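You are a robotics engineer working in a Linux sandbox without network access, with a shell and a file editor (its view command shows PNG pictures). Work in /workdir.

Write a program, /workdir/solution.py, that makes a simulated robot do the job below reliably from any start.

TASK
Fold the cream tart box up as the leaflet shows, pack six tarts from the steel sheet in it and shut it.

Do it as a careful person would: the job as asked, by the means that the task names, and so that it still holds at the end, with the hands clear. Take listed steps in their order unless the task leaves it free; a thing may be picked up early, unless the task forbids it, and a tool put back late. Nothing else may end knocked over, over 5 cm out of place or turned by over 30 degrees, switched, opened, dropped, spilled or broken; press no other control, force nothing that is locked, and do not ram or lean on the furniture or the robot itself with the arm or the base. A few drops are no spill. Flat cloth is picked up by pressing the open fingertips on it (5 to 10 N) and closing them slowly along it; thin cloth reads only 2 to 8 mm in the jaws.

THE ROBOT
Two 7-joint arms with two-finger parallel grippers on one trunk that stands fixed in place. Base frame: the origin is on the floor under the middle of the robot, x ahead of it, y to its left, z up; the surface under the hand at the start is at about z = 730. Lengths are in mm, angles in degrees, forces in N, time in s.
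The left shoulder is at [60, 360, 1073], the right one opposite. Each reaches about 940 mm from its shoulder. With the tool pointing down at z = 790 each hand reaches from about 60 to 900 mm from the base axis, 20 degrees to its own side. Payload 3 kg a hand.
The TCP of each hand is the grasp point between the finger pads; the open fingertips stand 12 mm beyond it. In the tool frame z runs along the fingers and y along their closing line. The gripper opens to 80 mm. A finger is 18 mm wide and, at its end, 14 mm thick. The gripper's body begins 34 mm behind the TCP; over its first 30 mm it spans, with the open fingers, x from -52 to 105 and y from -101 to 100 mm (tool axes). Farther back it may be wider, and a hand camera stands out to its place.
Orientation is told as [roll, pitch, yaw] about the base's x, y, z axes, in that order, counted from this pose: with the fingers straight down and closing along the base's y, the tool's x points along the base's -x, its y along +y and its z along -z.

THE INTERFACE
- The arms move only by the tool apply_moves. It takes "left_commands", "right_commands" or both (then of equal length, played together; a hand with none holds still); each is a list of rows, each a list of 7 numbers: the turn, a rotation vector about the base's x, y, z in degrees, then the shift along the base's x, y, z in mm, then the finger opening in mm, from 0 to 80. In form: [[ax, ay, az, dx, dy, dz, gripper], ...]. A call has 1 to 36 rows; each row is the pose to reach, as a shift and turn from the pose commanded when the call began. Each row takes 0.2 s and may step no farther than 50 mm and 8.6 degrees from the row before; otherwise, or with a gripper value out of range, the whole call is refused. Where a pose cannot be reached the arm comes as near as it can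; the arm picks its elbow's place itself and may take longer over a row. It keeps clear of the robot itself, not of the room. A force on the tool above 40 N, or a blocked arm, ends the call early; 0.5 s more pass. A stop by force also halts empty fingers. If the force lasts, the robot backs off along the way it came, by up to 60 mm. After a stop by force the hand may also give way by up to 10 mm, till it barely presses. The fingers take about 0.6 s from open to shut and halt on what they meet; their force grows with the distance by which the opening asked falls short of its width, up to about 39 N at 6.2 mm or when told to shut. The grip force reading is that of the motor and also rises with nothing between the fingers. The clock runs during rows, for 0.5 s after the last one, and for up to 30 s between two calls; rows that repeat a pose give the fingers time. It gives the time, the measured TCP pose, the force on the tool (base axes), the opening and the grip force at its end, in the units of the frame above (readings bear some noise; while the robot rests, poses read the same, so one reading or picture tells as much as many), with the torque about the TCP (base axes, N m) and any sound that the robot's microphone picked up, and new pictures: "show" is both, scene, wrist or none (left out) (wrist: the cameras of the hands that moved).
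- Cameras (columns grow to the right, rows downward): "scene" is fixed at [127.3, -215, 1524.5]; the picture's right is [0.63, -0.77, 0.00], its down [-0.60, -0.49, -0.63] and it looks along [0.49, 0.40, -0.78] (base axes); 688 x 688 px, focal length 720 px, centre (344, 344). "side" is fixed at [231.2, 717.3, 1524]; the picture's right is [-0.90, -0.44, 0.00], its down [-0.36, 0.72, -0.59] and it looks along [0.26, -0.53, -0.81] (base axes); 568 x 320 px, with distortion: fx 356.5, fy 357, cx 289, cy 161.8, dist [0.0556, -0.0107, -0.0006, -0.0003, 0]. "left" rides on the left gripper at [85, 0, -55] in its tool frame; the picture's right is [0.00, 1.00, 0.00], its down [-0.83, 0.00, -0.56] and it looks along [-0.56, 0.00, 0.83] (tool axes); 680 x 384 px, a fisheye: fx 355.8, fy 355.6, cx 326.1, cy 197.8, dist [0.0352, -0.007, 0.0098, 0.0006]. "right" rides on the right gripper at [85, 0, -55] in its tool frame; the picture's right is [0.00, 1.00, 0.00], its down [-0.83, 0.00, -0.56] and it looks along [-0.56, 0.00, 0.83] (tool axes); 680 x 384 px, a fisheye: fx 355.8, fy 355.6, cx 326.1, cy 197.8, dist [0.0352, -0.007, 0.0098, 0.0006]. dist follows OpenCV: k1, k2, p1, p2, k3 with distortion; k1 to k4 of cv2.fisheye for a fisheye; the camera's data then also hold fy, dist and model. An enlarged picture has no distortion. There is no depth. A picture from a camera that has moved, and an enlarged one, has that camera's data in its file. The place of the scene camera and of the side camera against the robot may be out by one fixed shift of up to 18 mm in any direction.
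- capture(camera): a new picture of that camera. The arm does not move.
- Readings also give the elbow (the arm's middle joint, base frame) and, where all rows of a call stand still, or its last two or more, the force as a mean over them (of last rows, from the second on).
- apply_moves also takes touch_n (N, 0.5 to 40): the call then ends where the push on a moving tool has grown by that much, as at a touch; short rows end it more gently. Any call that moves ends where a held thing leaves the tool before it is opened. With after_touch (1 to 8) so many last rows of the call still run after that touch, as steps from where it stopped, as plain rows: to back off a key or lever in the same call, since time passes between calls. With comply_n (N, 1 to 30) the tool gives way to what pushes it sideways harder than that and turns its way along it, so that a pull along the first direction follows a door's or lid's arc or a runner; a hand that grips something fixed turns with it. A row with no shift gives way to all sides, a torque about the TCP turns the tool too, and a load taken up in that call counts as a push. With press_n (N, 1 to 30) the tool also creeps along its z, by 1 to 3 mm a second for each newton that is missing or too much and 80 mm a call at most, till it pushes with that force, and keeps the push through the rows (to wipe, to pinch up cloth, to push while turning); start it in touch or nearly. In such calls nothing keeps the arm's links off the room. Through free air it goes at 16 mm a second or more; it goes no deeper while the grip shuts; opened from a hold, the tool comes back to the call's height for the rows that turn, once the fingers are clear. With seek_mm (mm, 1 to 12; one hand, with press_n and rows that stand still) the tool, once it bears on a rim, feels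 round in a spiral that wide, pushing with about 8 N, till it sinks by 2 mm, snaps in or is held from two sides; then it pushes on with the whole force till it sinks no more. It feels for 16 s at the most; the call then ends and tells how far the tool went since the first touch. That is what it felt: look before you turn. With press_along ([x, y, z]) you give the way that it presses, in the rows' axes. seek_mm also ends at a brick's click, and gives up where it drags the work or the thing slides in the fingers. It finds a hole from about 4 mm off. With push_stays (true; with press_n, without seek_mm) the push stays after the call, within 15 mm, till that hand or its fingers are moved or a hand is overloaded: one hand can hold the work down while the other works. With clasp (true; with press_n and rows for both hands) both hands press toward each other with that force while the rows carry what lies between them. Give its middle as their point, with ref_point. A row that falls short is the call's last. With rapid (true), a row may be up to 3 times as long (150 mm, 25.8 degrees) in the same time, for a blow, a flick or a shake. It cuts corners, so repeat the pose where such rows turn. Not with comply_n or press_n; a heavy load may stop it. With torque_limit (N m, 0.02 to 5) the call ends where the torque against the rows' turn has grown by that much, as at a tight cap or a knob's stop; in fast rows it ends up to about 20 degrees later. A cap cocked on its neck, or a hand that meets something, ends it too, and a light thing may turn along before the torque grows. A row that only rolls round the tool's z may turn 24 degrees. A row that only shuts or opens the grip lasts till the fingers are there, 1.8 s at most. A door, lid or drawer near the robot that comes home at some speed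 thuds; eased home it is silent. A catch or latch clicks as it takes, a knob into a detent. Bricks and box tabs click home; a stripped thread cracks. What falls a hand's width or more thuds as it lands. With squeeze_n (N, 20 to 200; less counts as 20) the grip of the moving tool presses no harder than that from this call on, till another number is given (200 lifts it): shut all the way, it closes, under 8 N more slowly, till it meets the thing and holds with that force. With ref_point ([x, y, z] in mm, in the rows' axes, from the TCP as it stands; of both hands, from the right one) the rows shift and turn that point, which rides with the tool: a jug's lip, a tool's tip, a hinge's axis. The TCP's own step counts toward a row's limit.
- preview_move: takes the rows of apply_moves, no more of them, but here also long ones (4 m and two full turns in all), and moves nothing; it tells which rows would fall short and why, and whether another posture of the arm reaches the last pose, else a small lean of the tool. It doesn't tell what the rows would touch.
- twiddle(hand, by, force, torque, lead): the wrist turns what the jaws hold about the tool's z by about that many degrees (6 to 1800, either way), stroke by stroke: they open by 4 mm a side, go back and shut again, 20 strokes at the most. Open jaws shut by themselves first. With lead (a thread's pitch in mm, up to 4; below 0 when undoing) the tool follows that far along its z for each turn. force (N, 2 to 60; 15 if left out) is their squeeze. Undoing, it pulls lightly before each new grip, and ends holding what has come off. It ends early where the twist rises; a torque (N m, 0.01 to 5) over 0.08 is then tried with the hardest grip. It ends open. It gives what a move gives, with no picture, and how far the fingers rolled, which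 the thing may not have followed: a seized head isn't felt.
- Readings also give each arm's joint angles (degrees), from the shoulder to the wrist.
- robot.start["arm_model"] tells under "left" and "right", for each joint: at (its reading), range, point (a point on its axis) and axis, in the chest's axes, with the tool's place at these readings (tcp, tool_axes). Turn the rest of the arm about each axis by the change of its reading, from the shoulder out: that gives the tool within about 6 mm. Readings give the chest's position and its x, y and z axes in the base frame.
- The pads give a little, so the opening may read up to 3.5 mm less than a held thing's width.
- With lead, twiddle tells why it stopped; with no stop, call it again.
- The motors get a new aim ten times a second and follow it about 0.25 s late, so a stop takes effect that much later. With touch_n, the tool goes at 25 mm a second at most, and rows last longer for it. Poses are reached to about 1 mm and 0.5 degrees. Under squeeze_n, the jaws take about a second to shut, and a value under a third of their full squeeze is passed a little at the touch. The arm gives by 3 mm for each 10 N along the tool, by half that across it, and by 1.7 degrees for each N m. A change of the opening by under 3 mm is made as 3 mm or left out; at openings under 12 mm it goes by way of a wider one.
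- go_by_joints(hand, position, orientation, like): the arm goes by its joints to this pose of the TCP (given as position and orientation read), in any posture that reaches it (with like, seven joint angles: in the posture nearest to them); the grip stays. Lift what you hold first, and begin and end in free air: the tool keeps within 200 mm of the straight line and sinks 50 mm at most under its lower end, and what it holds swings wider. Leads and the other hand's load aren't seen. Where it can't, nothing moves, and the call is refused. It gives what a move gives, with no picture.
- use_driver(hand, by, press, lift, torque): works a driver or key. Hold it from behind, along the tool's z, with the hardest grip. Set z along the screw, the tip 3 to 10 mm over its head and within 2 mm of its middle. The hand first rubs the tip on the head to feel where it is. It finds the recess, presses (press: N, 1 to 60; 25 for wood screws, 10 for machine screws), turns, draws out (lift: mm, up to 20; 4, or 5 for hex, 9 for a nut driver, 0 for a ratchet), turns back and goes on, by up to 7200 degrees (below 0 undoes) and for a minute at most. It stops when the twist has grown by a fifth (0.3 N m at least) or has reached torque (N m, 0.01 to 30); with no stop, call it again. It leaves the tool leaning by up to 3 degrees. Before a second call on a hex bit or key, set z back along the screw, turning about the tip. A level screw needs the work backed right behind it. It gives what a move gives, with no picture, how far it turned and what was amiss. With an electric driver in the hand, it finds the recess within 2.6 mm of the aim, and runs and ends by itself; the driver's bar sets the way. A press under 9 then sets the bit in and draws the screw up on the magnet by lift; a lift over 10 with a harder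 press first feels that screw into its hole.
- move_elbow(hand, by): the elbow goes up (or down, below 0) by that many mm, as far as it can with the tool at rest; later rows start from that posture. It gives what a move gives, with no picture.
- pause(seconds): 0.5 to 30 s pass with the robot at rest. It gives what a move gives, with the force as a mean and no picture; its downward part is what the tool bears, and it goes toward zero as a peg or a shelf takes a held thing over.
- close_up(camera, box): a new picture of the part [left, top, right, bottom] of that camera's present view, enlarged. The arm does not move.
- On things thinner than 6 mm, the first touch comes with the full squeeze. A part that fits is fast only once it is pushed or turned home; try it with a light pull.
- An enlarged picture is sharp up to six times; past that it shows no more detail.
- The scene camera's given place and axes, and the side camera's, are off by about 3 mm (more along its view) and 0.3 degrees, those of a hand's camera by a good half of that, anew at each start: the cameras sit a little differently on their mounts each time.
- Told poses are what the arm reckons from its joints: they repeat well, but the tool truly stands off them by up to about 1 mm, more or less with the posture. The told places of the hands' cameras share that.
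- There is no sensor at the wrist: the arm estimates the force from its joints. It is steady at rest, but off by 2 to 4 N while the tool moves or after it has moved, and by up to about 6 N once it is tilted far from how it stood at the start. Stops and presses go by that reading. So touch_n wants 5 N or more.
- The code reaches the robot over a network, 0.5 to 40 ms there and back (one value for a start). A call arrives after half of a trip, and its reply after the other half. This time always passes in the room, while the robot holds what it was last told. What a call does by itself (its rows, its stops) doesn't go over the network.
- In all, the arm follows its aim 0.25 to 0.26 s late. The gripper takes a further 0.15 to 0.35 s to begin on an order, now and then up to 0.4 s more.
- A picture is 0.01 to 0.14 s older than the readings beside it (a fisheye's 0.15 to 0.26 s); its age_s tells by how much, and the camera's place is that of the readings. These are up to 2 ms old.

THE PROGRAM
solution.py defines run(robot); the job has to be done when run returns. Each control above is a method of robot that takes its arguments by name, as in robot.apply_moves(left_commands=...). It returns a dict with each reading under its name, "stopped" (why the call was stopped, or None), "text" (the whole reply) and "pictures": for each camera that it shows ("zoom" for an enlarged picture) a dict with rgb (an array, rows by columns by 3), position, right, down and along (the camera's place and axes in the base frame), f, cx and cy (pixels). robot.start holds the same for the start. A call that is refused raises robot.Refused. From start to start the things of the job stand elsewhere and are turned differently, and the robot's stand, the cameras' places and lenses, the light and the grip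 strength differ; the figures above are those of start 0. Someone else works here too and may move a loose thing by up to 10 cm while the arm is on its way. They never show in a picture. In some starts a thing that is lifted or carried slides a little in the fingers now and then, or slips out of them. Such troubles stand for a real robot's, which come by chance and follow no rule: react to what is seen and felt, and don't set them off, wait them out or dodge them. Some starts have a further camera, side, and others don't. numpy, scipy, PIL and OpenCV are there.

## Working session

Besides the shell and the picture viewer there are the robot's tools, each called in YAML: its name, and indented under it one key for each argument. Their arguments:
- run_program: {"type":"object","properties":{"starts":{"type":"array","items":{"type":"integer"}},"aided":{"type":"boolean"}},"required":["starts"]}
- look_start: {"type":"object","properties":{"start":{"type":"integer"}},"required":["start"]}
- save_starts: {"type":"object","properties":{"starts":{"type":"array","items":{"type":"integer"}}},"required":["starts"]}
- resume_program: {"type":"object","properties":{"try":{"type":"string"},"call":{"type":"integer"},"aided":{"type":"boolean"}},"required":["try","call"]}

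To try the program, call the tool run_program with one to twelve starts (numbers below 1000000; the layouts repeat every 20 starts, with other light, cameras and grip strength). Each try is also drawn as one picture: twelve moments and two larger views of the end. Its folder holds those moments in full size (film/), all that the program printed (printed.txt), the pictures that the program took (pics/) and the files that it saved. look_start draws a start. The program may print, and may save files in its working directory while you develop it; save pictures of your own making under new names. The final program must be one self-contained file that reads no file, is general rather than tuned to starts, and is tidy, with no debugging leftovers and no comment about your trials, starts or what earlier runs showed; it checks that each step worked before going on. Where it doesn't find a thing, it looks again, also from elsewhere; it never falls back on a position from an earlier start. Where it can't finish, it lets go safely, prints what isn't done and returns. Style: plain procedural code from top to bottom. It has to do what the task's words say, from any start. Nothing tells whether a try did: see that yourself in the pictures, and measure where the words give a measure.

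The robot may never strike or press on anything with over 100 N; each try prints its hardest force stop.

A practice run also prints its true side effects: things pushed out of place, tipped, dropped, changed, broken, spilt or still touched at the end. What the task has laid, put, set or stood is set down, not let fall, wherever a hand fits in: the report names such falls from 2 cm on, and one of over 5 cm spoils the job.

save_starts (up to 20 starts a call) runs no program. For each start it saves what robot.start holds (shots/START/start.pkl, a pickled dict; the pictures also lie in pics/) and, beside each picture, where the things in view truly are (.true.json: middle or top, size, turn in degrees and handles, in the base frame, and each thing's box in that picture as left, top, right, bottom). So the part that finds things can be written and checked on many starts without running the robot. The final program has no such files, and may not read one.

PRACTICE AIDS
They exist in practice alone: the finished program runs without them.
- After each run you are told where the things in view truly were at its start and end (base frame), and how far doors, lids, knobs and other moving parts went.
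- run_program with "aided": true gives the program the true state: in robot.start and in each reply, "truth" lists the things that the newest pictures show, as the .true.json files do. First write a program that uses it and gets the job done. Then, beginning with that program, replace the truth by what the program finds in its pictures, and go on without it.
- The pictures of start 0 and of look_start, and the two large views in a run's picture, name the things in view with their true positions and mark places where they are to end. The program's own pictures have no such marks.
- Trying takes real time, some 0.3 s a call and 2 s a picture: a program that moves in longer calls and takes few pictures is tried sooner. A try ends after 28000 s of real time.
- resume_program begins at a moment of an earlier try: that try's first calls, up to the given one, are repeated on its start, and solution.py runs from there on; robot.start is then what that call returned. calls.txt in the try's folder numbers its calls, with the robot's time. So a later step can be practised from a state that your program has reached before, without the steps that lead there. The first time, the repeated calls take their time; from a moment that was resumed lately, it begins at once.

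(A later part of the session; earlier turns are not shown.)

run_program:
  starts: [1000,1001,1002,1003,1004,1005,1006,1007,1008,1009,1010,1011]

```text
start 1000: the program ran to its end; ended at 1086 s after 603 calls; force stops 0; side effects: none; picture: runs/127_start1000/film.png
truly, at the start (base frame, mm): cream tart box middle [540.0, 284.0, 731.0], turned -22.0 degrees; tart middle [479.0, 15.0, 744.0], turned 94.0 degrees; cream tart box inside top [540.0, 286.0, 733.0], turned -22.0 degrees; tart middle [557.0, -53.0, 744.0], turned 169.0 degrees; tart middle [484.0, -59.0, 744.0], turned 119.0 degrees; tart middle [630.0, -48.0, 744.0], turned -141.0 degrees; tart middle [624.0, 26.0, 744.0], turned -166.0 degrees; tart middle [552.0, 21.0, 744.0], turned 144.0 degrees; cream tart box left side middle [434.0, 327.0, 731.0], turned to 0.0 degrees (shut 90.0, open 0.0); cream tart box front wall middle [502.0, 192.0, 731.0], turned to -0.0 degrees (shut 90.0, open 0.0); cream tart box back wall middle [577.0, 376.0, 731.0], turned to -0.0 degrees (shut 90.0, open 0.0); cream tart box left front ear middle [396.0, 233.0, 731.0], turned to -0.0 degrees (shut 90.0, open 0.0); cream tart box wall top middle [492.0, 168.0, 731.0], turned to -0.0 degrees (shut 90.0, open 0.0); cream tart box left back ear middle [472.0, 419.0, 731.0], turned to 0.0 degrees (shut 90.0, open 0.0); cream tart box inner wall middle [483.0, 145.0, 731.0], turned to 0.0 degrees (shut 90.0, open 0.0); cream tart box right side middle [645.0, 241.0, 731.0], turned to 0.0 degrees (shut 90.0, open 0.0)
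truly, at the end (base frame, mm): cream tart box middle [538.0, 182.0, 731.0], turned 15.0 degrees; tart middle [485.0, 196.0, 743.0], turned -165.0 degrees; cream tart box inside top [538.0, 183.0, 733.0], turned 15.0 degrees; tart middle [531.0, 208.0, 743.0], turned 145.0 degrees; tart middle [576.0, 220.0, 743.0], turned 93.0 degrees; tart middle [498.0, 148.0, 743.0], turned -140.0 degrees; tart middle [543.0, 160.0, 743.0], turned 170.0 degrees; tart middle [588.0, 173.0, 743.0], turned 120.0 degrees; cream tart box wall top middle [558.0, 111.0, 777.0], turned to 86.1 degrees (shut 90.0, open 0.0); cream tart box lid middle [536.0, 189.0, 773.0], turned to 95.2 degrees (shut 90.0, open 0.0); cream tart box inner wall middle [557.0, 114.0, 755.0], turned to 93.0 degrees (shut 90.0, open 0.0); cream tart box left front ear middle [497.0, 94.0, 754.0], turned to 89.6 degrees (shut 90.0, open 0.0); cream tart box front wall middle [559.0, 108.0, 754.0], turned to 89.4 degrees (shut 90.0, open 0.0); cream tart box lid flap middle [555.0, 119.0, 752.0], turned to 84.4 degrees (shut 90.0, open 0.0); cream tart box left lid wing middle [453.0, 164.0, 756.0], turned to 89.9 degrees (shut 90.0, open 0.0); cream tart box left side middle [450.0, 158.0, 754.0], turned to 89.8 degrees (shut 90.0, open 0.0)
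truly, parts that move: cream tart box left side turns from 90 (shut) to 0 (open) degrees: 0 at the start, -0.1 to 145.3 on the way, 89.8 at the end; cream tart box front wall turns from 90 (shut) to 0 (open) degrees: -0 at the start, -0 to 90.6 on the way, 89.4 at the end; cream tart box back wall turns from 90 (shut) to 0 (open) degrees: -0 at the start, -0.7 to 90.6 on the way, 87.4 at the end; cream tart box left front ear turns from 90 (shut) to 0 (open) degrees: -0 at the start, -25.9 to 143.7 on the way, 89.6 at the end; cream tart box wall top turns from 90 (shut) to 0 (open) degrees: -0 at the start, -0.1 to 97.5 on the way, 86.1 at the end; cream tart box left back ear turns from 90 (shut) to 0 (open) degrees: 0 at the start, -25.9 to 150.8 on the way, 89.4 at the end; cream tart box inner wall turns from 90 (shut) to 0 (open) degrees: 0 at the start, 0 to 108.1 on the way, 93 at the end; cream tart box right side turns from 90 (shut) to 0 (open) degrees: 0 at the start, 0 to 145.2 on the way, 89.9 at the end
The box is folded, packed and shut.

start 1001: the program ran to its end; ended at 1118 s after 638 calls; force stops 0; side effects: none; picture: runs/127_start1001/film.png
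truly, at the start (base frame, mm): cream tart box middle [488.0, 308.0, 731.0], turned 43.0 degrees; tart middle [587.0, 66.0, 744.0], turned -149.0 degrees; cream tart box inside top [487.0, 309.0, 733.0], turned 43.0 degrees; tart middle [451.0, 14.0, 744.0], turned 111.0 degrees; tart middle [477.0, -55.0, 744.0], turned 136.0 degrees; tart middle [545.0, -29.0, 744.0], turned -174.0 degrees; tart middle [519.0, 40.0, 744.0], turned 161.0 degrees; tart middle [613.0, -4.0, 744.0], turned -124.0 degrees; cream tart box front wall middle [555.0, 235.0, 731.0], turned to -0.0 degrees (shut 90.0, open 0.0); cream tart box right side middle [572.0, 385.0, 731.0], turned to 0.0 degrees (shut 90.0, open 0.0); cream tart box wall top middle [573.0, 216.0, 731.0], turned to -0.0 degrees (shut 90.0, open 0.0); cream tart box right front ear middle [641.0, 310.0, 731.0], turned to -0.0 degrees (shut 90.0, open 0.0); cream tart box inner wall middle [590.0, 197.0, 731.0], turned to 0.0 degrees (shut 90.0, open 0.0); cream tart box back wall middle [421.0, 381.0, 731.0], turned to -0.0 degrees (shut 90.0, open 0.0); cream tart box left side middle [404.0, 231.0, 731.0], turned to 0.0 degrees (shut 90.0, open 0.0); cream tart box right back ear middle [505.0, 458.0, 731.0], turned to 0.0 degrees (shut 90.0, open 0.0)
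truly, at the end (base frame, mm): cream tart box middle [477.0, 224.0, 731.0], turned 15.0 degrees; tart middle [426.0, 239.0, 743.0], turned -149.0 degrees; cream tart box inside top [477.0, 226.0, 733.0], turned 15.0 degrees; tart middle [468.0, 252.0, 743.0], turned 160.0 degrees; tart middle [514.0, 264.0, 743.0], turned 110.0 degrees; tart middle [436.0, 191.0, 743.0], turned -125.0 degrees; tart middle [481.0, 205.0, 743.0], turned -174.0 degrees; tart middle [527.0, 216.0, 743.0], turned 136.0 degrees; cream tart box wall top middle [496.0, 153.0, 777.0], turned to 87.2 degrees (shut 90.0, open 0.0); cream tart box lid middle [475.0, 231.0, 776.0], turned to 93.3 degrees (shut 90.0, open 0.0); cream tart box lid flap middle [494.0, 161.0, 757.0], turned to 86.3 degrees (shut 90.0, open 0.0); cream tart box inner wall middle [495.0, 157.0, 755.0], turned to 91.9 degrees (shut 90.0, open 0.0); cream tart box left front ear middle [435.0, 137.0, 754.0], turned to 89.6 degrees (shut 90.0, open 0.0); cream tart box front wall middle [497.0, 150.0, 754.0], turned to 89.3 degrees (shut 90.0, open 0.0); cream tart box left side middle [389.0, 201.0, 754.0], turned to 89.8 degrees (shut 90.0, open 0.0); cream tart box right front ear middle [557.0, 170.0, 754.0], turned to 89.6 degrees (shut 90.0, open 0.0)
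truly, parts that move: cream tart box front wall turns from 90 (shut) to 0 (open) degrees: -0 at the start, -0 to 90.6 on the way, 89.3 at the end; cream tart box right side turns from 90 (shut) to 0 (open) degrees: 0 at the start, 0 to 145.1 on the way, 89.6 at the end; cream tart box wall top turns from 90 (shut) to 0 (open) degrees: -0 at the start, -0 to 97.4 on the way, 87.2 at the end; cream tart box right front ear turns from 90 (shut) to 0 (open) degrees: -0 at the start, -25.3 to 130.9 on the way, 89.6 at the end; cream tart box inner wall turns from 90 (shut) to 0 (open) degrees: 0 at the start, 0 to 108.5 on the way, 91.9 at the end; cream tart box back wall turns from 90 (shut) to 0 (open) degrees: -0 at the start, -0.5 to 90.6 on the way, 87.3 at the end; cream tart box left side turns from 90 (shut) to 0 (open) degrees: 0 at the start, -0.1 to 145.1 on the way, 89.8 at the end; cream tart box right back ear turns from 90 (shut) to 0 (open) degrees: 0 at the start, -25.2 to 148.1 on the way, 89.4 at the end
Trouble: the box seems to have moved
The box is folded, packed and shut.

start 1002: the program ran to its end; ended at 1135 s after 652 calls; force stops 2, the hardest at 40 N; side effects: none; picture: runs/127_start1002/film.png
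truly, at the start (base frame, mm): cream tart box middle [468.0, 257.0, 731.0], turned -9.0 degrees; tart middle [393.0, -11.0, 744.0], turned -17.0 degrees; cream tart box inside top [468.0, 259.0, 733.0], turned -9.0 degrees; tart middle [317.0, -82.0, 744.0], turned 8.0 degrees; tart middle [390.0, -85.0, 744.0], turned -42.0 degrees; tart middle [320.0, -8.0, 744.0], turned 33.0 degrees; tart middle [466.0, -15.0, 744.0], turned -67.0 degrees; tart middle [463.0, -88.0, 744.0], turned -92.0 degrees; cream tart box back wall middle [484.0, 355.0, 731.0], turned to -0.0 degrees (shut 90.0, open 0.0); cream tart box left side middle [355.0, 275.0, 731.0], turned to 0.0 degrees (shut 90.0, open 0.0); cream tart box left back ear middle [371.0, 372.0, 731.0], turned to 0.0 degrees (shut 90.0, open 0.0); cream tart box right side middle [581.0, 239.0, 731.0], turned to 0.0 degrees (shut 90.0, open 0.0); cream tart box front wall middle [452.0, 159.0, 731.0], turned to -0.0 degrees (shut 90.0, open 0.0); cream tart box right back ear middle [596.0, 336.0, 731.0], turned to 0.0 degrees (shut 90.0, open 0.0); cream tart box wall top middle [448.0, 133.0, 731.0], turned to -0.0 degrees (shut 90.0, open 0.0); cream tart box lid middle [499.0, 448.0, 731.0], turned to 0.0 degrees (shut 90.0, open 0.0)
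truly, at the end (base frame, mm): cream tart box middle [439.0, 244.0, 731.0], turned 15.0 degrees; tart middle [387.0, 258.0, 743.0], turned 32.0 degrees; cream tart box inside top [439.0, 246.0, 733.0], turned 15.0 degrees; tart middle [433.0, 271.0, 743.0], turned -17.0 degrees; tart middle [478.0, 282.0, 743.0], turned -68.0 degrees; tart middle [400.0, 211.0, 743.0], turned 8.0 degrees; tart middle [445.0, 223.0, 743.0], turned -43.0 degrees; tart middle [491.0, 235.0, 743.0], turned -92.0 degrees; cream tart box wall top middle [458.0, 173.0, 777.0], turned to 82.8 degrees (shut 90.0, open 0.0); cream tart box lid middle [437.0, 250.0, 773.0], turned to 94.4 degrees (shut 90.0, open 0.0); cream tart box inner wall middle [457.0, 176.0, 755.0], turned to 96.2 degrees (shut 90.0, open 0.0); cream tart box front wall middle [459.0, 170.0, 754.0], turned to 89.4 degrees (shut 90.0, open 0.0); cream tart box lid flap middle [456.0, 181.0, 752.0], turned to 85.4 degrees (shut 90.0, open 0.0); cream tart box left lid wing middle [354.0, 226.0, 756.0], turned to 90.4 degrees (shut 90.0, open 0.0); cream tart box left side middle [350.0, 221.0, 754.0], turned to 89.6 degrees (shut 90.0, open 0.0); cream tart box right front ear middle [519.0, 189.0, 754.0], turned to 89.6 degrees (shut 90.0, open 0.0)
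truly, parts that move: cream tart box back wall turns from 90 (shut) to 0 (open) degrees: -0 at the start, -0.4 to 90.6 on the way, 88.2 at the end; cream tart box left side turns from 90 (shut) to 0 (open) degrees: 0 at the start, -0.1 to 144.8 on the way, 89.6 at the end; cream tart box left back ear turns from 90 (shut) to 0 (open) degrees: 0 at the start, -24.6 to 150.1 on the way, 89.4 at the end; cream tart box right side turns from 90 (shut) to 0 (open) degrees: 0 at the start, 0 to 145.9 on the way, 89.6 at the end; cream tart box front wall turns from 90 (shut) to 0 (open) degrees: -0 at the start, -0 to 90.6 on the way, 89.4 at the end; cream tart box right back ear turns from 90 (shut) to 0 (open) degrees: 0 at the start, -27.6 to 149.6 on the way, 89.4 at the end; cream tart box wall top turns from 90 (shut) to 0 (open) degrees: -0 at the start, -0.1 to 97.5 on the way, 82.8 at the end; cream tart box lid turns from 90 (shut) to 0 (open) degrees: 0 at the start, 0 to 94.4 on the way, 94.4 at the end
Trouble: stopped in row 21 (left hand): the force on the tool passed its limit at 40 N (the readings are from after the stop); the commanded pose is now the measured one
Trouble: stopped in row 7 (left hand): the force on the tool passed its limit at 40 N (the readings are from after the stop); the commanded pose is now the measured one
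The box is folded, packed and shut.

start 1003: the program ran to its end; ended at 1113 s after 639 calls; force stops 0; side effects: none; picture: runs/127_start1003/film.png
truly, at the start (base frame, mm): cream tart box middle [471.0, 222.0, 731.0], turned -12.0 degrees; tart middle [473.0, -105.0, 744.0], turned -87.0 degrees; cream tart box inside top [472.0, 224.0, 733.0], turned -12.0 degrees; tart middle [327.0, -112.0, 744.0], turned 13.0 degrees; tart middle [400.0, -108.0, 744.0], turned -37.0 degrees; tart middle [323.0, -38.0, 744.0], turned 38.0 degrees; tart middle [396.0, -34.0, 744.0], turned -12.0 degrees; tart middle [469.0, -31.0, 744.0], turned -62.0 degrees; cream tart box back wall middle [491.0, 319.0, 731.0], turned to -0.0 degrees (shut 90.0, open 0.0); cream tart box right side middle [583.0, 199.0, 731.0], turned to 0.0 degrees (shut 90.0, open 0.0); cream tart box right back ear middle [603.0, 296.0, 731.0], turned to 0.0 degrees (shut 90.0, open 0.0); cream tart box front wall middle [451.0, 125.0, 731.0], turned to -0.0 degrees (shut 90.0, open 0.0); cream tart box left side middle [359.0, 245.0, 731.0], turned to 0.0 degrees (shut 90.0, open 0.0); cream tart box lid middle [510.0, 411.0, 731.0], turned to 0.0 degrees (shut 90.0, open 0.0); cream tart box right front ear middle [562.0, 99.0, 731.0], turned to -0.0 degrees (shut 90.0, open 0.0); cream tart box left back ear middle [380.0, 342.0, 731.0], turned to 0.0 degrees (shut 90.0, open 0.0)
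truly, at the end (base frame, mm): cream tart box middle [512.0, 198.0, 731.0], turned 15.0 degrees; tart middle [460.0, 213.0, 743.0], turned -61.0 degrees; cream tart box inside top [512.0, 200.0, 733.0], turned 15.0 degrees; tart middle [504.0, 226.0, 743.0], turned -11.0 degrees; tart middle [550.0, 238.0, 743.0], turned 38.0 degrees; tart middle [472.0, 166.0, 743.0], turned -88.0 degrees; tart middle [518.0, 178.0, 743.0], turned -38.0 degrees; tart middle [563.0, 190.0, 743.0], turned 12.0 degrees; cream tart box wall top middle [531.0, 127.0, 777.0], turned to 86.3 degrees (shut 90.0, open 0.0); cream tart box lid middle [510.0, 205.0, 776.0], turned to 93.1 degrees (shut 90.0, open 0.0); cream tart box lid flap middle [529.0, 135.0, 757.0], turned to 86.4 degrees (shut 90.0, open 0.0); cream tart box inner wall middle [530.0, 131.0, 755.0], turned to 92.8 degrees (shut 90.0, open 0.0); cream tart box left front ear middle [470.0, 111.0, 754.0], turned to 89.6 degrees (shut 90.0, open 0.0); cream tart box front wall middle [532.0, 124.0, 754.0], turned to 89.4 degrees (shut 90.0, open 0.0); cream tart box left lid wing middle [427.0, 180.0, 759.0], turned to 90.5 degrees (shut 90.0, open 0.0); cream tart box left side middle [424.0, 174.0, 754.0], turned to 89.7 degrees (shut 90.0, open 0.0)
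truly, parts that move: cream tart box back wall turns from 90 (shut) to 0 (open) degrees: -0 at the start, -0.3 to 90.6 on the way, 87.2 at the end; cream tart box right side turns from 90 (shut) to 0 (open) degrees: 0 at the start, 0 to 145.4 on the way, 89.4 at the end; cream tart box right back ear turns from 90 (shut) to 0 (open) degrees: 0 at the start, -26.2 to 146.7 on the way, 89.3 at the end; cream tart box front wall turns from 90 (shut) to 0 (open) degrees: -0 at the start, -0 to 90.6 on the way, 89.4 at the end; cream tart box left side turns from 90 (shut) to 0 (open) degrees: 0 at the start, -0.1 to 147.2 on the way, 89.7 at the end; cream tart box lid turns from 90 (shut) to 0 (open) degrees: 0 at the start, 0 to 93.1 on the way, 93.1 at the end; cream tart box right front ear turns from 90 (shut) to 0 (open) degrees: -0 at the start, -26.2 to 148.1 on the way, 89.6 at the end; cream tart box left back ear turns from 90 (shut) to 0 (open) degrees: 0 at the start, -30.7 to 147.7 on the way, 89.4 at the end
Trouble: a hand fell short of its aim
The box is folded, packed and shut.

start 1004: the program ran to its end; ended at 1474 s after 823 calls; force stops 5, the hardest at 46 N; side effects: none; picture: runs/127_start1004/film.png
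truly, at the start (base frame, mm): cream tart box middle [412.0, 183.0, 731.0], turned 9.0 degrees; tart middle [608.0, -202.0, 744.0], turned -103.0 degrees; cream tart box inside top [412.0, 185.0, 733.0], turned 9.0 degrees; tart middle [482.0, -97.0, 744.0], turned 22.0 degrees; tart middle [554.0, -113.0, 744.0], turned -28.0 degrees; tart middle [625.0, -130.0, 744.0], turned -78.0 degrees; tart middle [466.0, -169.0, 744.0], turned -3.0 degrees; tart middle [537.0, -185.0, 744.0], turned -53.0 degrees; leaflet middle [738.0, 290.0, 863.0], turned -89.0 degrees; cream tart box right back ear middle [510.0, 298.0, 731.0], turned to 0.0 degrees (shut 90.0, open 0.0); cream tart box right side middle [525.0, 200.0, 731.0], turned to 0.0 degrees (shut 90.0, open 0.0); basket middle [505.0, -375.0, 748.0], turned -90.0 degrees; cream tart box right lid wing middle [486.0, 393.0, 731.0], turned to 0.0 degrees (shut 90.0, open 0.0); cream tart box right front ear middle [540.0, 99.0, 731.0], turned to -0.0 degrees (shut 90.0, open 0.0); cream tart box back wall middle [398.0, 281.0, 731.0], turned to -0.0 degrees (shut 90.0, open 0.0); steel sheet middle [545.0, -149.0, 734.0], turned 77.0 degrees
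truly, at the end (base frame, mm): cream tart box middle [482.0, 267.0, 731.0], turned 14.0 degrees; tart middle [430.0, 288.0, 743.0], turned 19.0 degrees; cream tart box inside top [482.0, 269.0, 733.0], turned 14.0 degrees; tart middle [476.0, 298.0, 743.0], turned -31.0 degrees; tart middle [520.0, 309.0, 743.0], turned -104.0 degrees; tart middle [442.0, 230.0, 743.0], turned -63.0 degrees; tart middle [489.0, 242.0, 743.0], turned -4.0 degrees; tart middle [535.0, 253.0, 743.0], turned -53.0 degrees; cream tart box lid flap middle [471.0, 315.0, 917.0], turned to 24.4 degrees (shut 90.0, open 0.0); cream tart box lid middle [463.0, 348.0, 835.0], turned to 55.1 degrees (shut 90.0, open 0.0); cream tart box right lid wing middle [551.0, 352.0, 833.0], turned to 90.2 degrees (shut 90.0, open 0.0); cream tart box left lid wing middle [382.0, 310.0, 833.0], turned to 89.6 degrees (shut 90.0, open 0.0); cream tart box wall top middle [500.0, 196.0, 777.0], turned to 86.6 degrees (shut 90.0, open 0.0); cream tart box right back ear middle [529.0, 356.0, 754.0], turned to 86.2 degrees (shut 90.0, open 0.0); cream tart box back wall middle [461.0, 355.0, 749.0], turned to 52.3 degrees (shut 90.0, open 0.0); cream tart box front wall middle [501.0, 193.0, 754.0], turned to 89.4 degrees (shut 90.0, open 0.0)
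truly, parts that move: cream tart box right back ear turns from 90 (shut) to 0 (open) degrees: 0 at the start, -24.1 to 145.6 on the way, 86.2 at the end; cream tart box right side turns from 90 (shut) to 0 (open) degrees: 0 at the start, 0 to 144.6 on the way, 89 at the end; cream tart box right lid wing turns from 90 (shut) to 0 (open) degrees: 0 at the start, 0 to 153.9 on the way, 90.2 at the end; cream tart box right front ear turns from 90 (shut) to 0 (open) degrees: -0 at the start, -24.2 to 150.3 on the way, 89.6 at the end; cream tart box back wall turns from 90 (shut) to 0 (open) degrees: -0 at the start, -0.3 to 90.6 on the way, 52.3 at the end; cream tart box lid turns from 90 (shut) to 0 (open) degrees: -0 at the start, -0 to 90.7 on the way, 55.1 at the end; cream tart box lid flap turns from 90 (shut) to 0 (open) degrees: 0 at the start, 0 to 114.7 on the way, 24.4 at the end; cream tart box inner wall turns from 90 (shut) to 0 (open) degrees: 0 at the start, 0 to 108.8 on the way, 92.4 at the end
Trouble: stopped in row 7 (left hand): the force on the tool passed its limit at 40 N (the readings are from after the stop); the commanded pose is now the measured one
Trouble: stopped in row 7 (left hand): the force on the tool passed its limit at 42 N (the readings are from after the stop); the commanded pose is now the measured one
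Trouble: stopped in row 6 (left hand): the force on the tool passed its limit at 45 N (the readings are from after the stop); the commanded pose is now the measured one
Trouble: stopped in row 7 (left hand): the force on the tool passed its limit at 43 N (the readings are from after the stop); the commanded pose is now the measured one
Trouble: stopped in row 7 (left hand): the force on the tool passed its limit at 46 N (the readings are from after the stop); the commanded pose is now the measured one
Stopped: the lid is not shut
Not done: shutting the lid

start 1005: the program ran to its end; ended at 1192 s after 675 calls; force stops 1, the hardest at 40 N; side effects: none; picture: runs/127_start1005/film.png
truly, at the start (base frame, mm): cream tart box middle [412.0, 174.0, 731.0], turned -2.0 degrees; tart middle [553.0, -94.0, 744.0], turned -74.0 degrees; cream tart box inside top [412.0, 176.0, 733.0], turned -2.0 degrees; tart middle [409.0, -72.0, 744.0], turned 26.0 degrees; tart middle [397.0, -145.0, 744.0], turned 1.0 degrees; tart middle [470.0, -156.0, 744.0], turned -49.0 degrees; tart middle [481.0, -83.0, 744.0], turned -24.0 degrees; tart middle [542.0, -167.0, 744.0], turned -99.0 degrees; leaflet middle [703.0, 292.0, 863.0], turned -96.0 degrees; cream tart box right side middle [526.0, 171.0, 731.0], turned to 0.0 degrees (shut 90.0, open 0.0); cream tart box right back ear middle [528.0, 270.0, 731.0], turned to 0.0 degrees (shut 90.0, open 0.0); cream tart box right front ear middle [522.0, 69.0, 731.0], turned to -0.0 degrees (shut 90.0, open 0.0); basket middle [455.0, -375.0, 748.0], turned -90.0 degrees; cream tart box right lid wing middle [521.0, 367.0, 731.0], turned to 0.0 degrees (shut 90.0, open 0.0); cream tart box back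 wall middle [415.0, 274.0, 731.0], turned to -0.0 degrees (shut 90.0, open 0.0); steel sheet middle [475.0, -119.0, 734.0], turned 81.0 degrees
truly, at the end (base frame, mm): cream tart box middle [448.0, 240.0, 731.0], turned 14.0 degrees; tart middle [395.0, 255.0, 743.0], turned 25.0 degrees; cream tart box inside top [447.0, 242.0, 733.0], turned 14.0 degrees; tart middle [441.0, 268.0, 743.0], turned -25.0 degrees; tart middle [487.0, 279.0, 743.0], turned -74.0 degrees; tart middle [407.0, 208.0, 743.0], turned 0.0 degrees; tart middle [453.0, 220.0, 743.0], turned -50.0 degrees; tart middle [498.0, 231.0, 743.0], turned -100.0 degrees; cream tart box wall top middle [466.0, 169.0, 777.0], turned to 85.6 degrees (shut 90.0, open 0.0); cream tart box lid middle [446.0, 247.0, 775.0], turned to 93.8 degrees (shut 90.0, open 0.0); cream tart box lid flap middle [464.0, 177.0, 756.0], turned to 85.8 degrees (shut 90.0, open 0.0); cream tart box inner wall middle [465.0, 173.0, 755.0], turned to 93.4 degrees (shut 90.0, open 0.0); cream tart box left front ear middle [405.0, 153.0, 754.0], turned to 89.6 degrees (shut 90.0, open 0.0); cream tart box front wall middle [467.0, 166.0, 754.0], turned to 89.4 degrees (shut 90.0, open 0.0); cream tart box left lid wing middle [363.0, 223.0, 758.0], turned to 91.7 degrees (shut 90.0, open 0.0); cream tart box left side middle [359.0, 218.0, 754.0], turned to 89.8 degrees (shut 90.0, open 0.0)
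truly, parts that move: cream tart box right side turns from 90 (shut) to 0 (open) degrees: 0 at the start, 0 to 146.4 on the way, 89.7 at the end; cream tart box right back ear turns from 90 (shut) to 0 (open) degrees: 0 at the start, -27.9 to 148.5 on the way, 89.4 at the end; cream tart box right front ear turns from 90 (shut) to 0 (open) degrees: -0 at the start, -27.9 to 94.1 on the way, 89.6 at the end; cream tart box right lid wing turns from 90 (shut) to 0 (open) degrees: 0 at the start, 0 to 153.3 on the way, 91.3 at the end; cream tart box back wall turns from 90 (shut) to 0 (open) degrees: -0 at the start, -0.2 to 90.6 on the way, 87.3 at the end; cream tart box lid flap turns from 90 (shut) to 0 (open) degrees: 0 at the start, 0 to 116.3 on the way, 85.8 at the end; cream tart box lid turns from 90 (shut) to 0 (open) degrees: 0 at the start, 0 to 93.8 on the way, 93.8 at the end; cream tart box left lid wing turns from 90 (shut) to 0 (open) degrees: 0 at the start, -0.1 to 153.7 on the way, 91.7 at the end
Trouble: stopped in row 23 (left hand): the force on the tool passed its limit at 40 N (the readings are from after the stop); the commanded pose is now the measured one
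The box is folded, packed and shut.

start 1006: the program ran to its end; ended at 1112 s after 638 calls; force stops 0; side effects: none; picture: runs/127_start1006/film.png
truly, at the start (base frame, mm): cream tart box middle [495.0, 252.0, 731.0], turned 2.0 degrees; tart middle [569.0, -103.0, 744.0], turned -48.0 degrees; cream tart box inside top [495.0, 253.0, 733.0], turned 2.0 degrees; tart middle [506.0, -19.0, 744.0], turned 27.0 degrees; tart middle [579.0, -29.0, 744.0], turned -23.0 degrees; tart middle [651.0, -39.0, 744.0], turned -73.0 degrees; tart middle [496.0, -93.0, 744.0], turned 2.0 degrees; tart middle [641.0, -113.0, 744.0], turned -98.0 degrees; basket middle [555.0, -325.0, 748.0], turned -90.0 degrees; cream tart box left side middle [380.0, 247.0, 731.0], turned to 0.0 degrees (shut 90.0, open 0.0); cream tart box back wall middle [491.0, 351.0, 731.0], turned to -0.0 degrees (shut 90.0, open 0.0); cream tart box left back ear middle [377.0, 346.0, 731.0], turned to 0.0 degrees (shut 90.0, open 0.0); cream tart box front wall middle [498.0, 152.0, 731.0], turned to -0.0 degrees (shut 90.0, open 0.0); cream tart box left front ear middle [384.0, 146.0, 731.0], turned to -0.0 degrees (shut 90.0, open 0.0); steel sheet middle [574.0, -66.0, 734.0], turned 82.0 degrees; cream tart box right side middle [609.0, 256.0, 731.0], turned to 0.0 degrees (shut 90.0, open 0.0)
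truly, at the end (base frame, mm): cream tart box middle [451.0, 239.0, 731.0], turned 15.0 degrees; tart middle [398.0, 254.0, 743.0], turned 27.0 degrees; cream tart box inside top [450.0, 241.0, 733.0], turned 15.0 degrees; tart middle [444.0, 266.0, 743.0], turned -23.0 degrees; tart middle [489.0, 278.0, 743.0], turned -72.0 degrees; tart middle [410.0, 207.0, 743.0], turned 2.0 degrees; tart middle [456.0, 219.0, 743.0], turned -49.0 degrees; tart middle [502.0, 230.0, 743.0], turned -93.0 degrees; cream tart box wall top middle [469.0, 168.0, 777.0], turned to 85.5 degrees (shut 90.0, open 0.0); cream tart box lid middle [449.0, 246.0, 777.0], turned to 92.7 degrees (shut 90.0, open 0.0); cream tart box lid flap middle [467.0, 176.0, 759.0], turned to 86.8 degrees (shut 90.0, open 0.0); cream tart box inner wall middle [468.0, 172.0, 755.0], turned to 93.6 degrees (shut 90.0, open 0.0); cream tart box left front ear middle [408.0, 152.0, 754.0], turned to 89.6 degrees (shut 90.0, open 0.0); cream tart box front wall middle [470.0, 165.0, 754.0], turned to 89.4 degrees (shut 90.0, open 0.0); cream tart box left lid wing middle [366.0, 221.0, 759.0], turned to 91.7 degrees (shut 90.0, open 0.0); cream tart box left side middle [362.0, 216.0, 754.0], turned to 89.9 degrees (shut 90.0, open 0.0)
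truly, parts that move: cream tart box left side turns from 90 (shut) to 0 (open) degrees: 0 at the start, -0.1 to 146.6 on the way, 89.9 at the end; cream tart box back wall turns from 90 (shut) to 0 (open) degrees: -0 at the start, -0.3 to 90.5 on the way, 87.2 at the end; cream tart box left back ear turns from 90 (shut) to 0 (open) degrees: 0 at the start, -27.9 to 147.9 on the way, 89.4 at the end; cream tart box front wall turns from 90 (shut) to 0 (open) degrees: -0 at the start, -0 to 90.6 on the way, 89.4 at the end; cream tart box left front ear turns from 90 (shut) to 0 (open) degrees: -0 at the start, -28 to 144.1 on the way, 89.6 at the end; cream tart box right side turns from 90 (shut) to 0 (open) degrees: 0 at the start, 0 to 146.3 on the way, 89.4 at the end; cream tart box lid turns from 90 (shut) to 0 (open) degrees: 0 at the start, -0.1 to 92.7 on the way, 92.7 at the end; cream tart box left lid wing turns from 90 (shut) to 0 (open) degrees: 0 at the start, -0.1 to 153.7 on the way, 91.7 at the end
Trouble: the tart is not where it was seen
The box is folded, packed and shut.

start 1007: the program ran to its end; ended at 952 s after 557 calls; force stops 0; side effects: none; picture: runs/127_start1007/film.png
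truly, at the start (base frame, mm): cream tart box middle [440.0, 117.0, 731.0], turned 17.0 degrees; tart middle [381.0, -206.0, 744.0], turned 127.0 degrees; cream tart box inside top [439.0, 118.0, 733.0], turned 17.0 degrees; tart middle [508.0, -104.0, 744.0], turned -158.0 degrees; tart middle [366.0, -134.0, 744.0], turned 102.0 degrees; tart middle [452.0, -192.0, 744.0], turned 177.0 degrees; tart middle [437.0, -119.0, 744.0], turned 152.0 degrees; tart middle [524.0, -177.0, 744.0], turned -133.0 degrees; cream tart box right front ear middle [578.0, 52.0, 731.0], turned to -0.0 degrees (shut 90.0, open 0.0); cream tart box right side middle [549.0, 150.0, 731.0], turned to 0.0 degrees (shut 90.0, open 0.0); leaflet middle [828.0, 1.0, 863.0], turned -79.0 degrees; basket middle [505.0, -425.0, 748.0], turned -90.0 degrees; cream tart box right back ear middle [521.0, 244.0, 731.0], turned to 0.0 degrees (shut 90.0, open 0.0); cream tart box front wall middle [468.0, 22.0, 731.0], turned to -0.0 degrees (shut 90.0, open 0.0); cream tart box wall top middle [476.0, -3.0, 731.0], turned to -0.0 degrees (shut 90.0, open 0.0); cream tart box inner wall middle [483.0, -28.0, 731.0], turned to 0.0 degrees (shut 90.0, open 0.0)
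truly, at the end (base frame, mm): cream tart box middle [522.0, 188.0, 731.0], turned 19.0 degrees; tart middle [469.0, 198.0, 743.0], turned -161.0 degrees; cream tart box inside top [521.0, 189.0, 733.0], turned 19.0 degrees; tart middle [512.0, 213.0, 743.0], turned 149.0 degrees; tart middle [557.0, 228.0, 743.0], turned 98.0 degrees; tart middle [484.0, 152.0, 743.0], turned -137.0 degrees; tart middle [528.0, 167.0, 743.0], turned 174.0 degrees; tart middle [573.0, 182.0, 743.0], turned 123.0 degrees; cream tart box wall top middle [546.0, 118.0, 777.0], turned to 86.4 degrees (shut 90.0, open 0.0); cream tart box lid middle [520.0, 194.0, 776.0], turned to 92.8 degrees (shut 90.0, open 0.0); cream tart box lid flap middle [544.0, 126.0, 758.0], turned to 86.7 degrees (shut 90.0, open 0.0); cream tart box left front ear middle [487.0, 98.0, 754.0], turned to 89.6 degrees (shut 90.0, open 0.0); cream tart box inner wall middle [545.0, 122.0, 755.0], turned to 92.6 degrees (shut 90.0, open 0.0); cream tart box front wall middle [547.0, 115.0, 754.0], turned to 89.4 degrees (shut 90.0, open 0.0); cream tart box left lid wing middle [439.0, 163.0, 759.0], turned to 90.4 degrees (shut 90.0, open 0.0); cream tart box left side middle [436.0, 157.0, 754.0], turned to 90.1 degrees (shut 90.0, open 0.0)
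truly, parts that move: cream tart box right front ear turns from 90 (shut) to 0 (open) degrees: -0 at the start, -27.1 to 151.3 on the way, 89.6 at the end; cream tart box right side turns from 90 (shut) to 0 (open) degrees: 0 at the start, 0 to 145.7 on the way, 89.4 at the end; cream tart box right back ear turns from 90 (shut) to 0 (open) degrees: 0 at the start, -27.1 to 150.5 on the way, 89.3 at the end; cream tart box front wall turns from 90 (shut) to 0 (open) degrees: -0 at the start, -0.3 to 90.6 on the way, 89.4 at the end; cream tart box wall top turns from 90 (shut) to 0 (open) degrees: -0 at the start, -0 to 97.5 on the way, 86.4 at the end; cream tart box inner wall turns from 90 (shut) to 0 (open) degrees: 0 at the start, 0 to 103.7 on the way, 92.6 at the end; cream tart box right lid wing turns from 90 (shut) to 0 (open) degrees: 0 at the start, 0 to 155 on the way, 92.5 at the end; cream tart box lid flap turns from 90 (shut) to 0 (open) degrees: 0 at the start, 0 to 117.6 on the way, 86.7 at the end
The box is folded, packed and shut.

start 1008: the program ran to its end; ended at 1138 s after 653 calls; force stops 2, the hardest at 40 N; side effects: none; picture: runs/127_start1008/film.png
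truly, at the start (base frame, mm): cream tart box middle [452.0, 268.0, 731.0], turned 6.0 degrees; tart middle [440.0, -108.0, 744.0], turned 159.0 degrees; cream tart box inside top [452.0, 270.0, 733.0], turned 6.0 degrees; tart middle [374.0, -27.0, 744.0], turned 84.0 degrees; tart middle [447.0, -34.0, 744.0], turned 134.0 degrees; tart middle [367.0, -100.0, 744.0], turned 109.0 degrees; tart middle [512.0, -115.0, 744.0], turned -151.0 degrees; tart middle [520.0, -41.0, 744.0], turned -176.0 degrees; leaflet middle [739.0, 207.0, 863.0], turned -91.0 degrees; cream tart box right side middle [565.0, 281.0, 731.0], turned to 0.0 degrees (shut 90.0, open 0.0); cream tart box right back ear middle [554.0, 379.0, 731.0], turned to 0.0 degrees (shut 90.0, open 0.0); cream tart box right front ear middle [576.0, 180.0, 731.0], turned to -0.0 degrees (shut 90.0, open 0.0); cream tart box right lid wing middle [534.0, 475.0, 731.0], turned to 0.0 degrees (shut 90.0, open 0.0); cream tart box back wall middle [441.0, 367.0, 731.0], turned to -0.0 degrees (shut 90.0, open 0.0); steel sheet middle [443.0, -71.0, 734.0], turned -96.0 degrees; basket middle [505.0, -325.0, 748.0], turned -90.0 degrees
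truly, at the end (base frame, mm): cream tart box middle [474.0, 220.0, 731.0], turned 15.0 degrees; tart middle [421.0, 235.0, 743.0], turned 84.0 degrees; cream tart box inside top [473.0, 221.0, 733.0], turned 15.0 degrees; tart middle [466.0, 247.0, 743.0], turned 134.0 degrees; tart middle [510.0, 259.0, 743.0], turned -176.0 degrees; tart middle [433.0, 187.0, 743.0], turned 109.0 degrees; tart middle [478.0, 199.0, 743.0], turned 159.0 degrees; tart middle [524.0, 211.0, 743.0], turned -150.0 degrees; cream tart box wall top middle [492.0, 148.0, 777.0], turned to 84.8 degrees (shut 90.0, open 0.0); cream tart box lid middle [472.0, 225.0, 773.0], turned to 93.4 degrees (shut 90.0, open 0.0); cream tart box inner wall middle [491.0, 152.0, 755.0], turned to 94.2 degrees (shut 90.0, open 0.0); cream tart box left front ear middle [431.0, 133.0, 754.0], turned to 89.6 degrees (shut 90.0, open 0.0); cream tart box front wall middle [493.0, 145.0, 754.0], turned to 89.4 degrees (shut 90.0, open 0.0); cream tart box lid flap middle [490.0, 156.0, 752.0], turned to 86.6 degrees (shut 90.0, open 0.0); cream tart box left lid wing middle [389.0, 201.0, 756.0], turned to 90.3 degrees (shut 90.0, open 0.0); cream tart box left side middle [385.0, 197.0, 754.0], turned to 89.9 degrees (shut 90.0, open 0.0)
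truly, parts that move: cream tart box right side turns from 90 (shut) to 0 (open) degrees: 0 at the start, 0 to 145.6 on the way, 89.5 at the end; cream tart box right back ear turns from 90 (shut) to 0 (open) degrees: 0 at the start, -26.7 to 144.5 on the way, 89.5 at the end; cream tart box right front ear turns from 90 (shut) to 0 (open) degrees: -0 at the start, -26.7 to 147.9 on the way, 89.6 at the end; cream tart box right lid wing turns from 90 (shut) to 0 (open) degrees: 0 at the start, 0 to 154.2 on the way, 92 at the end; cream tart box back wall turns from 90 (shut) to 0 (open) degrees: -0 at the start, -0.4 to 90.5 on the way, 89.2 at the end; cream tart box lid turns from 90 (shut) to 0 (open) degrees: 0 at the start, 0 to 93.4 on the way, 93.4 at the end; cream tart box lid flap turns from 90 (shut) to 0 (open) degrees: 0 at the start, 0 to 114.6 on the way, 86.6 at the end; cream tart box left lid wing turns from 90 (shut) to 0 (open) degrees: 0 at the start, -0.1 to 151.5 on the way, 90.3 at the end
Trouble: stopped in row 7 (left hand): the force on the tool passed its limit at 40 N (the readings are from after the stop); the commanded pose is now the measured one
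Trouble: stopped in row 7 (left hand): the force on the tool passed its limit at 40 N (the readings are from after the stop); the commanded pose is now the measured one
The box is folded, packed and shut.

start 1009: the program ran to its end; ended at 1147 s after 650 calls; force stops 1, the hardest at 40 N; side effects: none; picture: runs/127_start1009/film.png
truly, at the start (base frame, mm): cream tart box middle [487.0, 224.0, 731.0], turned 27.0 degrees; tart middle [436.0, -110.0, 744.0], turned -34.0 degrees; cream tart box inside top [486.0, 225.0, 733.0], turned 27.0 degrees; tart middle [363.0, -117.0, 744.0], turned 16.0 degrees; tart middle [508.0, -103.0, 744.0], turned -84.0 degrees; tart middle [356.0, -43.0, 744.0], turned 41.0 degrees; tart middle [429.0, -36.0, 744.0], turned -9.0 degrees; tart middle [501.0, -29.0, 744.0], turned -59.0 degrees; cream tart box back wall middle [442.0, 312.0, 731.0], turned to -0.0 degrees (shut 90.0, open 0.0); cream tart box right back ear middle [544.0, 363.0, 731.0], turned to 0.0 degrees (shut 90.0, open 0.0); cream tart box right side middle [589.0, 275.0, 731.0], turned to 0.0 degrees (shut 90.0, open 0.0); cream tart box lid middle [400.0, 396.0, 731.0], turned to 0.0 degrees (shut 90.0, open 0.0); cream tart box left back ear middle [341.0, 260.0, 731.0], turned to 0.0 degrees (shut 90.0, open 0.0); cream tart box left side middle [385.0, 172.0, 731.0], turned to 0.0 degrees (shut 90.0, open 0.0); cream tart box right lid wing middle [491.0, 446.0, 731.0], turned to 0.0 degrees (shut 90.0, open 0.0); basket middle [505.0, -325.0, 748.0], turned -90.0 degrees
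truly, at the end (base frame, mm): cream tart box middle [471.0, 230.0, 731.0], turned 15.0 degrees; tart middle [419.0, 244.0, 743.0], turned -60.0 degrees; cream tart box inside top [470.0, 231.0, 733.0], turned 15.0 degrees; tart middle [462.0, 256.0, 743.0], turned -10.0 degrees; tart middle [508.0, 269.0, 743.0], turned 41.0 degrees; tart middle [431.0, 197.0, 743.0], turned -85.0 degrees; tart middle [475.0, 209.0, 743.0], turned -34.0 degrees; tart middle [520.0, 222.0, 743.0], turned 15.0 degrees; cream tart box wall top middle [490.0, 159.0, 777.0], turned to 86.0 degrees (shut 90.0, open 0.0); cream tart box lid middle [469.0, 236.0, 776.0], turned to 92.9 degrees (shut 90.0, open 0.0); cream tart box lid flap middle [488.0, 167.0, 758.0], turned to 86.6 degrees (shut 90.0, open 0.0); cream tart box inner wall middle [489.0, 162.0, 755.0], turned to 93.0 degrees (shut 90.0, open 0.0); cream tart box left front ear middle [429.0, 142.0, 754.0], turned to 89.6 degrees (shut 90.0, open 0.0); cream tart box front wall middle [491.0, 155.0, 754.0], turned to 89.4 degrees (shut 90.0, open 0.0); cream tart box left lid wing middle [386.0, 211.0, 759.0], turned to 90.5 degrees (shut 90.0, open 0.0); cream tart box left side middle [382.0, 206.0, 754.0], turned to 90.0 degrees (shut 90.0, open 0.0)
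truly, parts that move: cream tart box back wall turns from 90 (shut) to 0 (open) degrees: -0 at the start, -0.2 to 90.6 on the way, 87.2 at the end; cream tart box right back ear turns from 90 (shut) to 0 (open) degrees: 0 at the start, -25.9 to 150 on the way, 89.3 at the end; cream tart box right side turns from 90 (shut) to 0 (open) degrees: 0 at the start, 0 to 145.3 on the way, 89.4 at the end; cream tart box lid turns from 90 (shut) to 0 (open) degrees: 0 at the start, 0 to 92.9 on the way, 92.9 at the end; cream tart box left back ear turns from 90 (shut) to 0 (open) degrees: 0 at the start, -28.1 to 152.7 on the way, 89.4 at the end; cream tart box left side turns from 90 (shut) to 0 (open) degrees: 0 at the start, -0.1 to 146.7 on the way, 90 at the end; cream tart box right lid wing turns from 90 (shut) to 0 (open) degrees: 0 at the start, 0 to 155 on the way, 92.5 at the end; cream tart box lid flap turns from 90 (shut) to 0 (open) degrees: 0 at the start, 0 to 118 on the way, 86.6 at the end
Trouble: stopped in row 5 (left hand): the force on the tool passed its limit at 40 N (the readings are from after the stop); the commanded pose is now the measured one
The box is folded, packed and shut.

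start 1010: the program ran to its end; ended at 1147 s after 667 calls; force stops 1, the hardest at 40 N; side effects: none; picture: runs/127_start1010/film.png
truly, at the start (base frame, mm): cream tart box middle [468.0, 238.0, 731.0], turned 32.0 degrees; tart middle [479.0, -99.0, 744.0], turned -22.0 degrees; cream tart box inside top [467.0, 239.0, 733.0], turned 32.0 degrees; tart middle [525.0, -6.0, 744.0], turned -47.0 degrees; tart middle [410.0, -122.0, 744.0], turned 28.0 degrees; tart middle [456.0, -29.0, 744.0], turned 3.0 degrees; tart middle [387.0, -52.0, 744.0], turned 53.0 degrees; tart middle [548.0, -76.0, 744.0], turned -72.0 degrees; cream tart box right side middle [564.0, 298.0, 731.0], turned to 0.0 degrees (shut 90.0, open 0.0); cream tart box front wall middle [521.0, 153.0, 731.0], turned to -0.0 degrees (shut 90.0, open 0.0); cream tart box right front ear middle [619.0, 212.0, 731.0], turned to -0.0 degrees (shut 90.0, open 0.0); cream tart box wall top middle [535.0, 132.0, 731.0], turned to -0.0 degrees (shut 90.0, open 0.0); cream tart box inner wall middle [548.0, 110.0, 731.0], turned to 0.0 degrees (shut 90.0, open 0.0); cream tart box back wall middle [415.0, 322.0, 731.0], turned to -0.0 degrees (shut 90.0, open 0.0); cream tart box right back ear middle [512.0, 382.0, 731.0], turned to 0.0 degrees (shut 90.0, open 0.0); cream tart box left side middle [371.0, 177.0, 731.0], turned to 0.0 degrees (shut 90.0, open 0.0)
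truly, at the end (base frame, mm): cream tart box middle [446.0, 247.0, 731.0], turned 13.0 degrees; tart middle [395.0, 264.0, 743.0], turned -48.0 degrees; cream tart box inside top [446.0, 249.0, 733.0], turned 13.0 degrees; tart middle [439.0, 275.0, 743.0], turned 2.0 degrees; tart middle [485.0, 286.0, 743.0], turned 51.0 degrees; tart middle [405.0, 216.0, 743.0], turned -72.0 degrees; tart middle [451.0, 228.0, 743.0], turned -23.0 degrees; tart middle [497.0, 238.0, 743.0], turned 28.0 degrees; cream tart box wall top middle [463.0, 175.0, 777.0], turned to 85.6 degrees (shut 90.0, open 0.0); cream tart box lid middle [445.0, 254.0, 776.0], turned to 93.5 degrees (shut 90.0, open 0.0); cream tart box lid flap middle [461.0, 184.0, 756.0], turned to 86.1 degrees (shut 90.0, open 0.0); cream tart box inner wall middle [462.0, 179.0, 755.0], turned to 93.5 degrees (shut 90.0, open 0.0); cream tart box front wall middle [464.0, 172.0, 754.0], turned to 89.4 degrees (shut 90.0, open 0.0); cream tart box left front ear middle [402.0, 161.0, 754.0], turned to 89.6 degrees (shut 90.0, open 0.0); cream tart box left lid wing middle [361.0, 231.0, 758.0], turned to 91.1 degrees (shut 90.0, open 0.0); cream tart box left side middle [357.0, 226.0, 754.0], turned to 90.0 degrees (shut 90.0, open 0.0)
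truly, parts that move: cream tart box right side turns from 90 (shut) to 0 (open) degrees: 0 at the start, 0 to 145.9 on the way, 89.5 at the end; cream tart box front wall turns from 90 (shut) to 0 (open) degrees: -0 at the start, -0 to 90.6 on the way, 89.4 at the end; cream tart box right front ear turns from 90 (shut) to 0 (open) degrees: -0 at the start, -27.7 to 153.5 on the way, 89.6 at the end; cream tart box wall top turns from 90 (shut) to 0 (open) degrees: -0 at the start, -0 to 97.4 on the way, 85.6 at the end; cream tart box inner wall turns from 90 (shut) to 0 (open) degrees: 0 at the start, 0 to 107.6 on the way, 93.5 at the end; cream tart box back wall turns from 90 (shut) to 0 (open) degrees: -0 at the start, -0.2 to 90.6 on the way, 87.2 at the end; cream tart box right back ear turns from 90 (shut) to 0 (open) degrees: 0 at the start, -27.7 to 151.6 on the way, 89.4 at the end; cream tart box left side turns from 90 (shut) to 0 (open) degrees: 0 at the start, -0.1 to 146.6 on the way, 90 at the end
Trouble: stopped in row 22 (left hand): the force on the tool passed its limit at 40 N (the readings are from after the stop); the commanded pose is now the measured one
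The box is folded, packed and shut.

start 1011: the program ran to its end; ended at 1041 s after 575 calls; force stops 0; side effects: none; picture: runs/127_start1011/film.png
truly, at the start (base frame, mm): cream tart box middle [600.0, 180.0, 731.0], turned 7.0 degrees; tart middle [490.0, -142.0, 744.0], turned 117.0 degrees; cream tart box inside top [600.0, 181.0, 733.0], turned 7.0 degrees; tart middle [632.0, -62.0, 744.0], turned -168.0 degrees; tart middle [487.0, -68.0, 744.0], turned 92.0 degrees; tart middle [559.0, -65.0, 744.0], turned 142.0 degrees; tart middle [563.0, -139.0, 744.0], turned 167.0 degrees; tart middle [636.0, -136.0, 744.0], turned -143.0 degrees; cream tart box back wall middle [588.0, 278.0, 731.0], turned to -0.0 degrees (shut 90.0, open 0.0); cream tart box left back ear middle [475.0, 263.0, 731.0], turned to 0.0 degrees (shut 90.0, open 0.0); cream tart box left side middle [487.0, 165.0, 731.0], turned to 0.0 degrees (shut 90.0, open 0.0); cream tart box lid middle [575.0, 371.0, 731.0], turned to 0.0 degrees (shut 90.0, open 0.0); cream tart box left lid wing middle [472.0, 361.0, 731.0], turned to 0.0 degrees (shut 90.0, open 0.0); cream tart box right back ear middle [701.0, 292.0, 731.0], turned to 0.0 degrees (shut 90.0, open 0.0); cream tart box front wall middle [613.0, 81.0, 731.0], turned to -0.0 degrees (shut 90.0, open 0.0); cream tart box right side middle [714.0, 194.0, 731.0], turned to 0.0 degrees (shut 90.0, open 0.0)
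truly, at the end (base frame, mm): cream tart box middle [516.0, 196.0, 731.0], turned 8.0 degrees; tart middle [467.0, 217.0, 743.0], turned -167.0 degrees; cream tart box inside top [516.0, 198.0, 733.0], turned 8.0 degrees; tart middle [513.0, 223.0, 743.0], turned 143.0 degrees; tart middle [559.0, 230.0, 743.0], turned 92.0 degrees; tart middle [472.0, 169.0, 743.0], turned -142.0 degrees; tart middle [519.0, 175.0, 743.0], turned 167.0 degrees; tart middle [566.0, 181.0, 743.0], turned 118.0 degrees; cream tart box wall top middle [526.0, 123.0, 777.0], turned to 86.6 degrees (shut 90.0, open 0.0); cream tart box lid middle [515.0, 203.0, 775.0], turned to 93.8 degrees (shut 90.0, open 0.0); cream tart box lid flap middle [525.0, 131.0, 756.0], turned to 85.8 degrees (shut 90.0, open 0.0); cream tart box inner wall middle [526.0, 127.0, 755.0], turned to 92.5 degrees (shut 90.0, open 0.0); cream tart box front wall middle [527.0, 120.0, 754.0], turned to 89.4 degrees (shut 90.0, open 0.0); cream tart box left front ear middle [464.0, 115.0, 754.0], turned to 89.6 degrees (shut 90.0, open 0.0); cream tart box right front ear middle [589.0, 132.0, 754.0], turned to 89.6 degrees (shut 90.0, open 0.0); cream tart box left lid wing middle [429.0, 188.0, 758.0], turned to 91.1 degrees (shut 90.0, open 0.0)
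truly, parts that move: cream tart box back wall turns from 90 (shut) to 0 (open) degrees: -0 at the start, -0.5 to 90.6 on the way, 87.2 at the end; cream tart box left back ear turns from 90 (shut) to 0 (open) degrees: 0 at the start, -33.9 to 149.5 on the way, 89.4 at the end; cream tart box left side turns from 90 (shut) to 0 (open) degrees: 0 at the start, -0.1 to 147.9 on the way, 89.9 at the end; cream tart box lid turns from 90 (shut) to 0 (open) degrees: 0 at the start, -0.1 to 93.8 on the way, 93.8 at the end; cream tart box left lid wing turns from 90 (shut) to 0 (open) degrees: 0 at the start, -0.1 to 152.7 on the way, 91.1 at the end; cream tart box right back ear turns from 90 (shut) to 0 (open) degrees: 0 at the start, -26.9 to 146.1 on the way, 89.4 at the end; cream tart box front wall turns from 90 (shut) to 0 (open) degrees: -0 at the start, -0 to 90.6 on the way, 89.4 at the end; cream tart box right side turns from 90 (shut) to 0 (open) degrees: 0 at the start, 0 to 145.6 on the way, 89.5 at the end
The box is folded, packed and shut.
```

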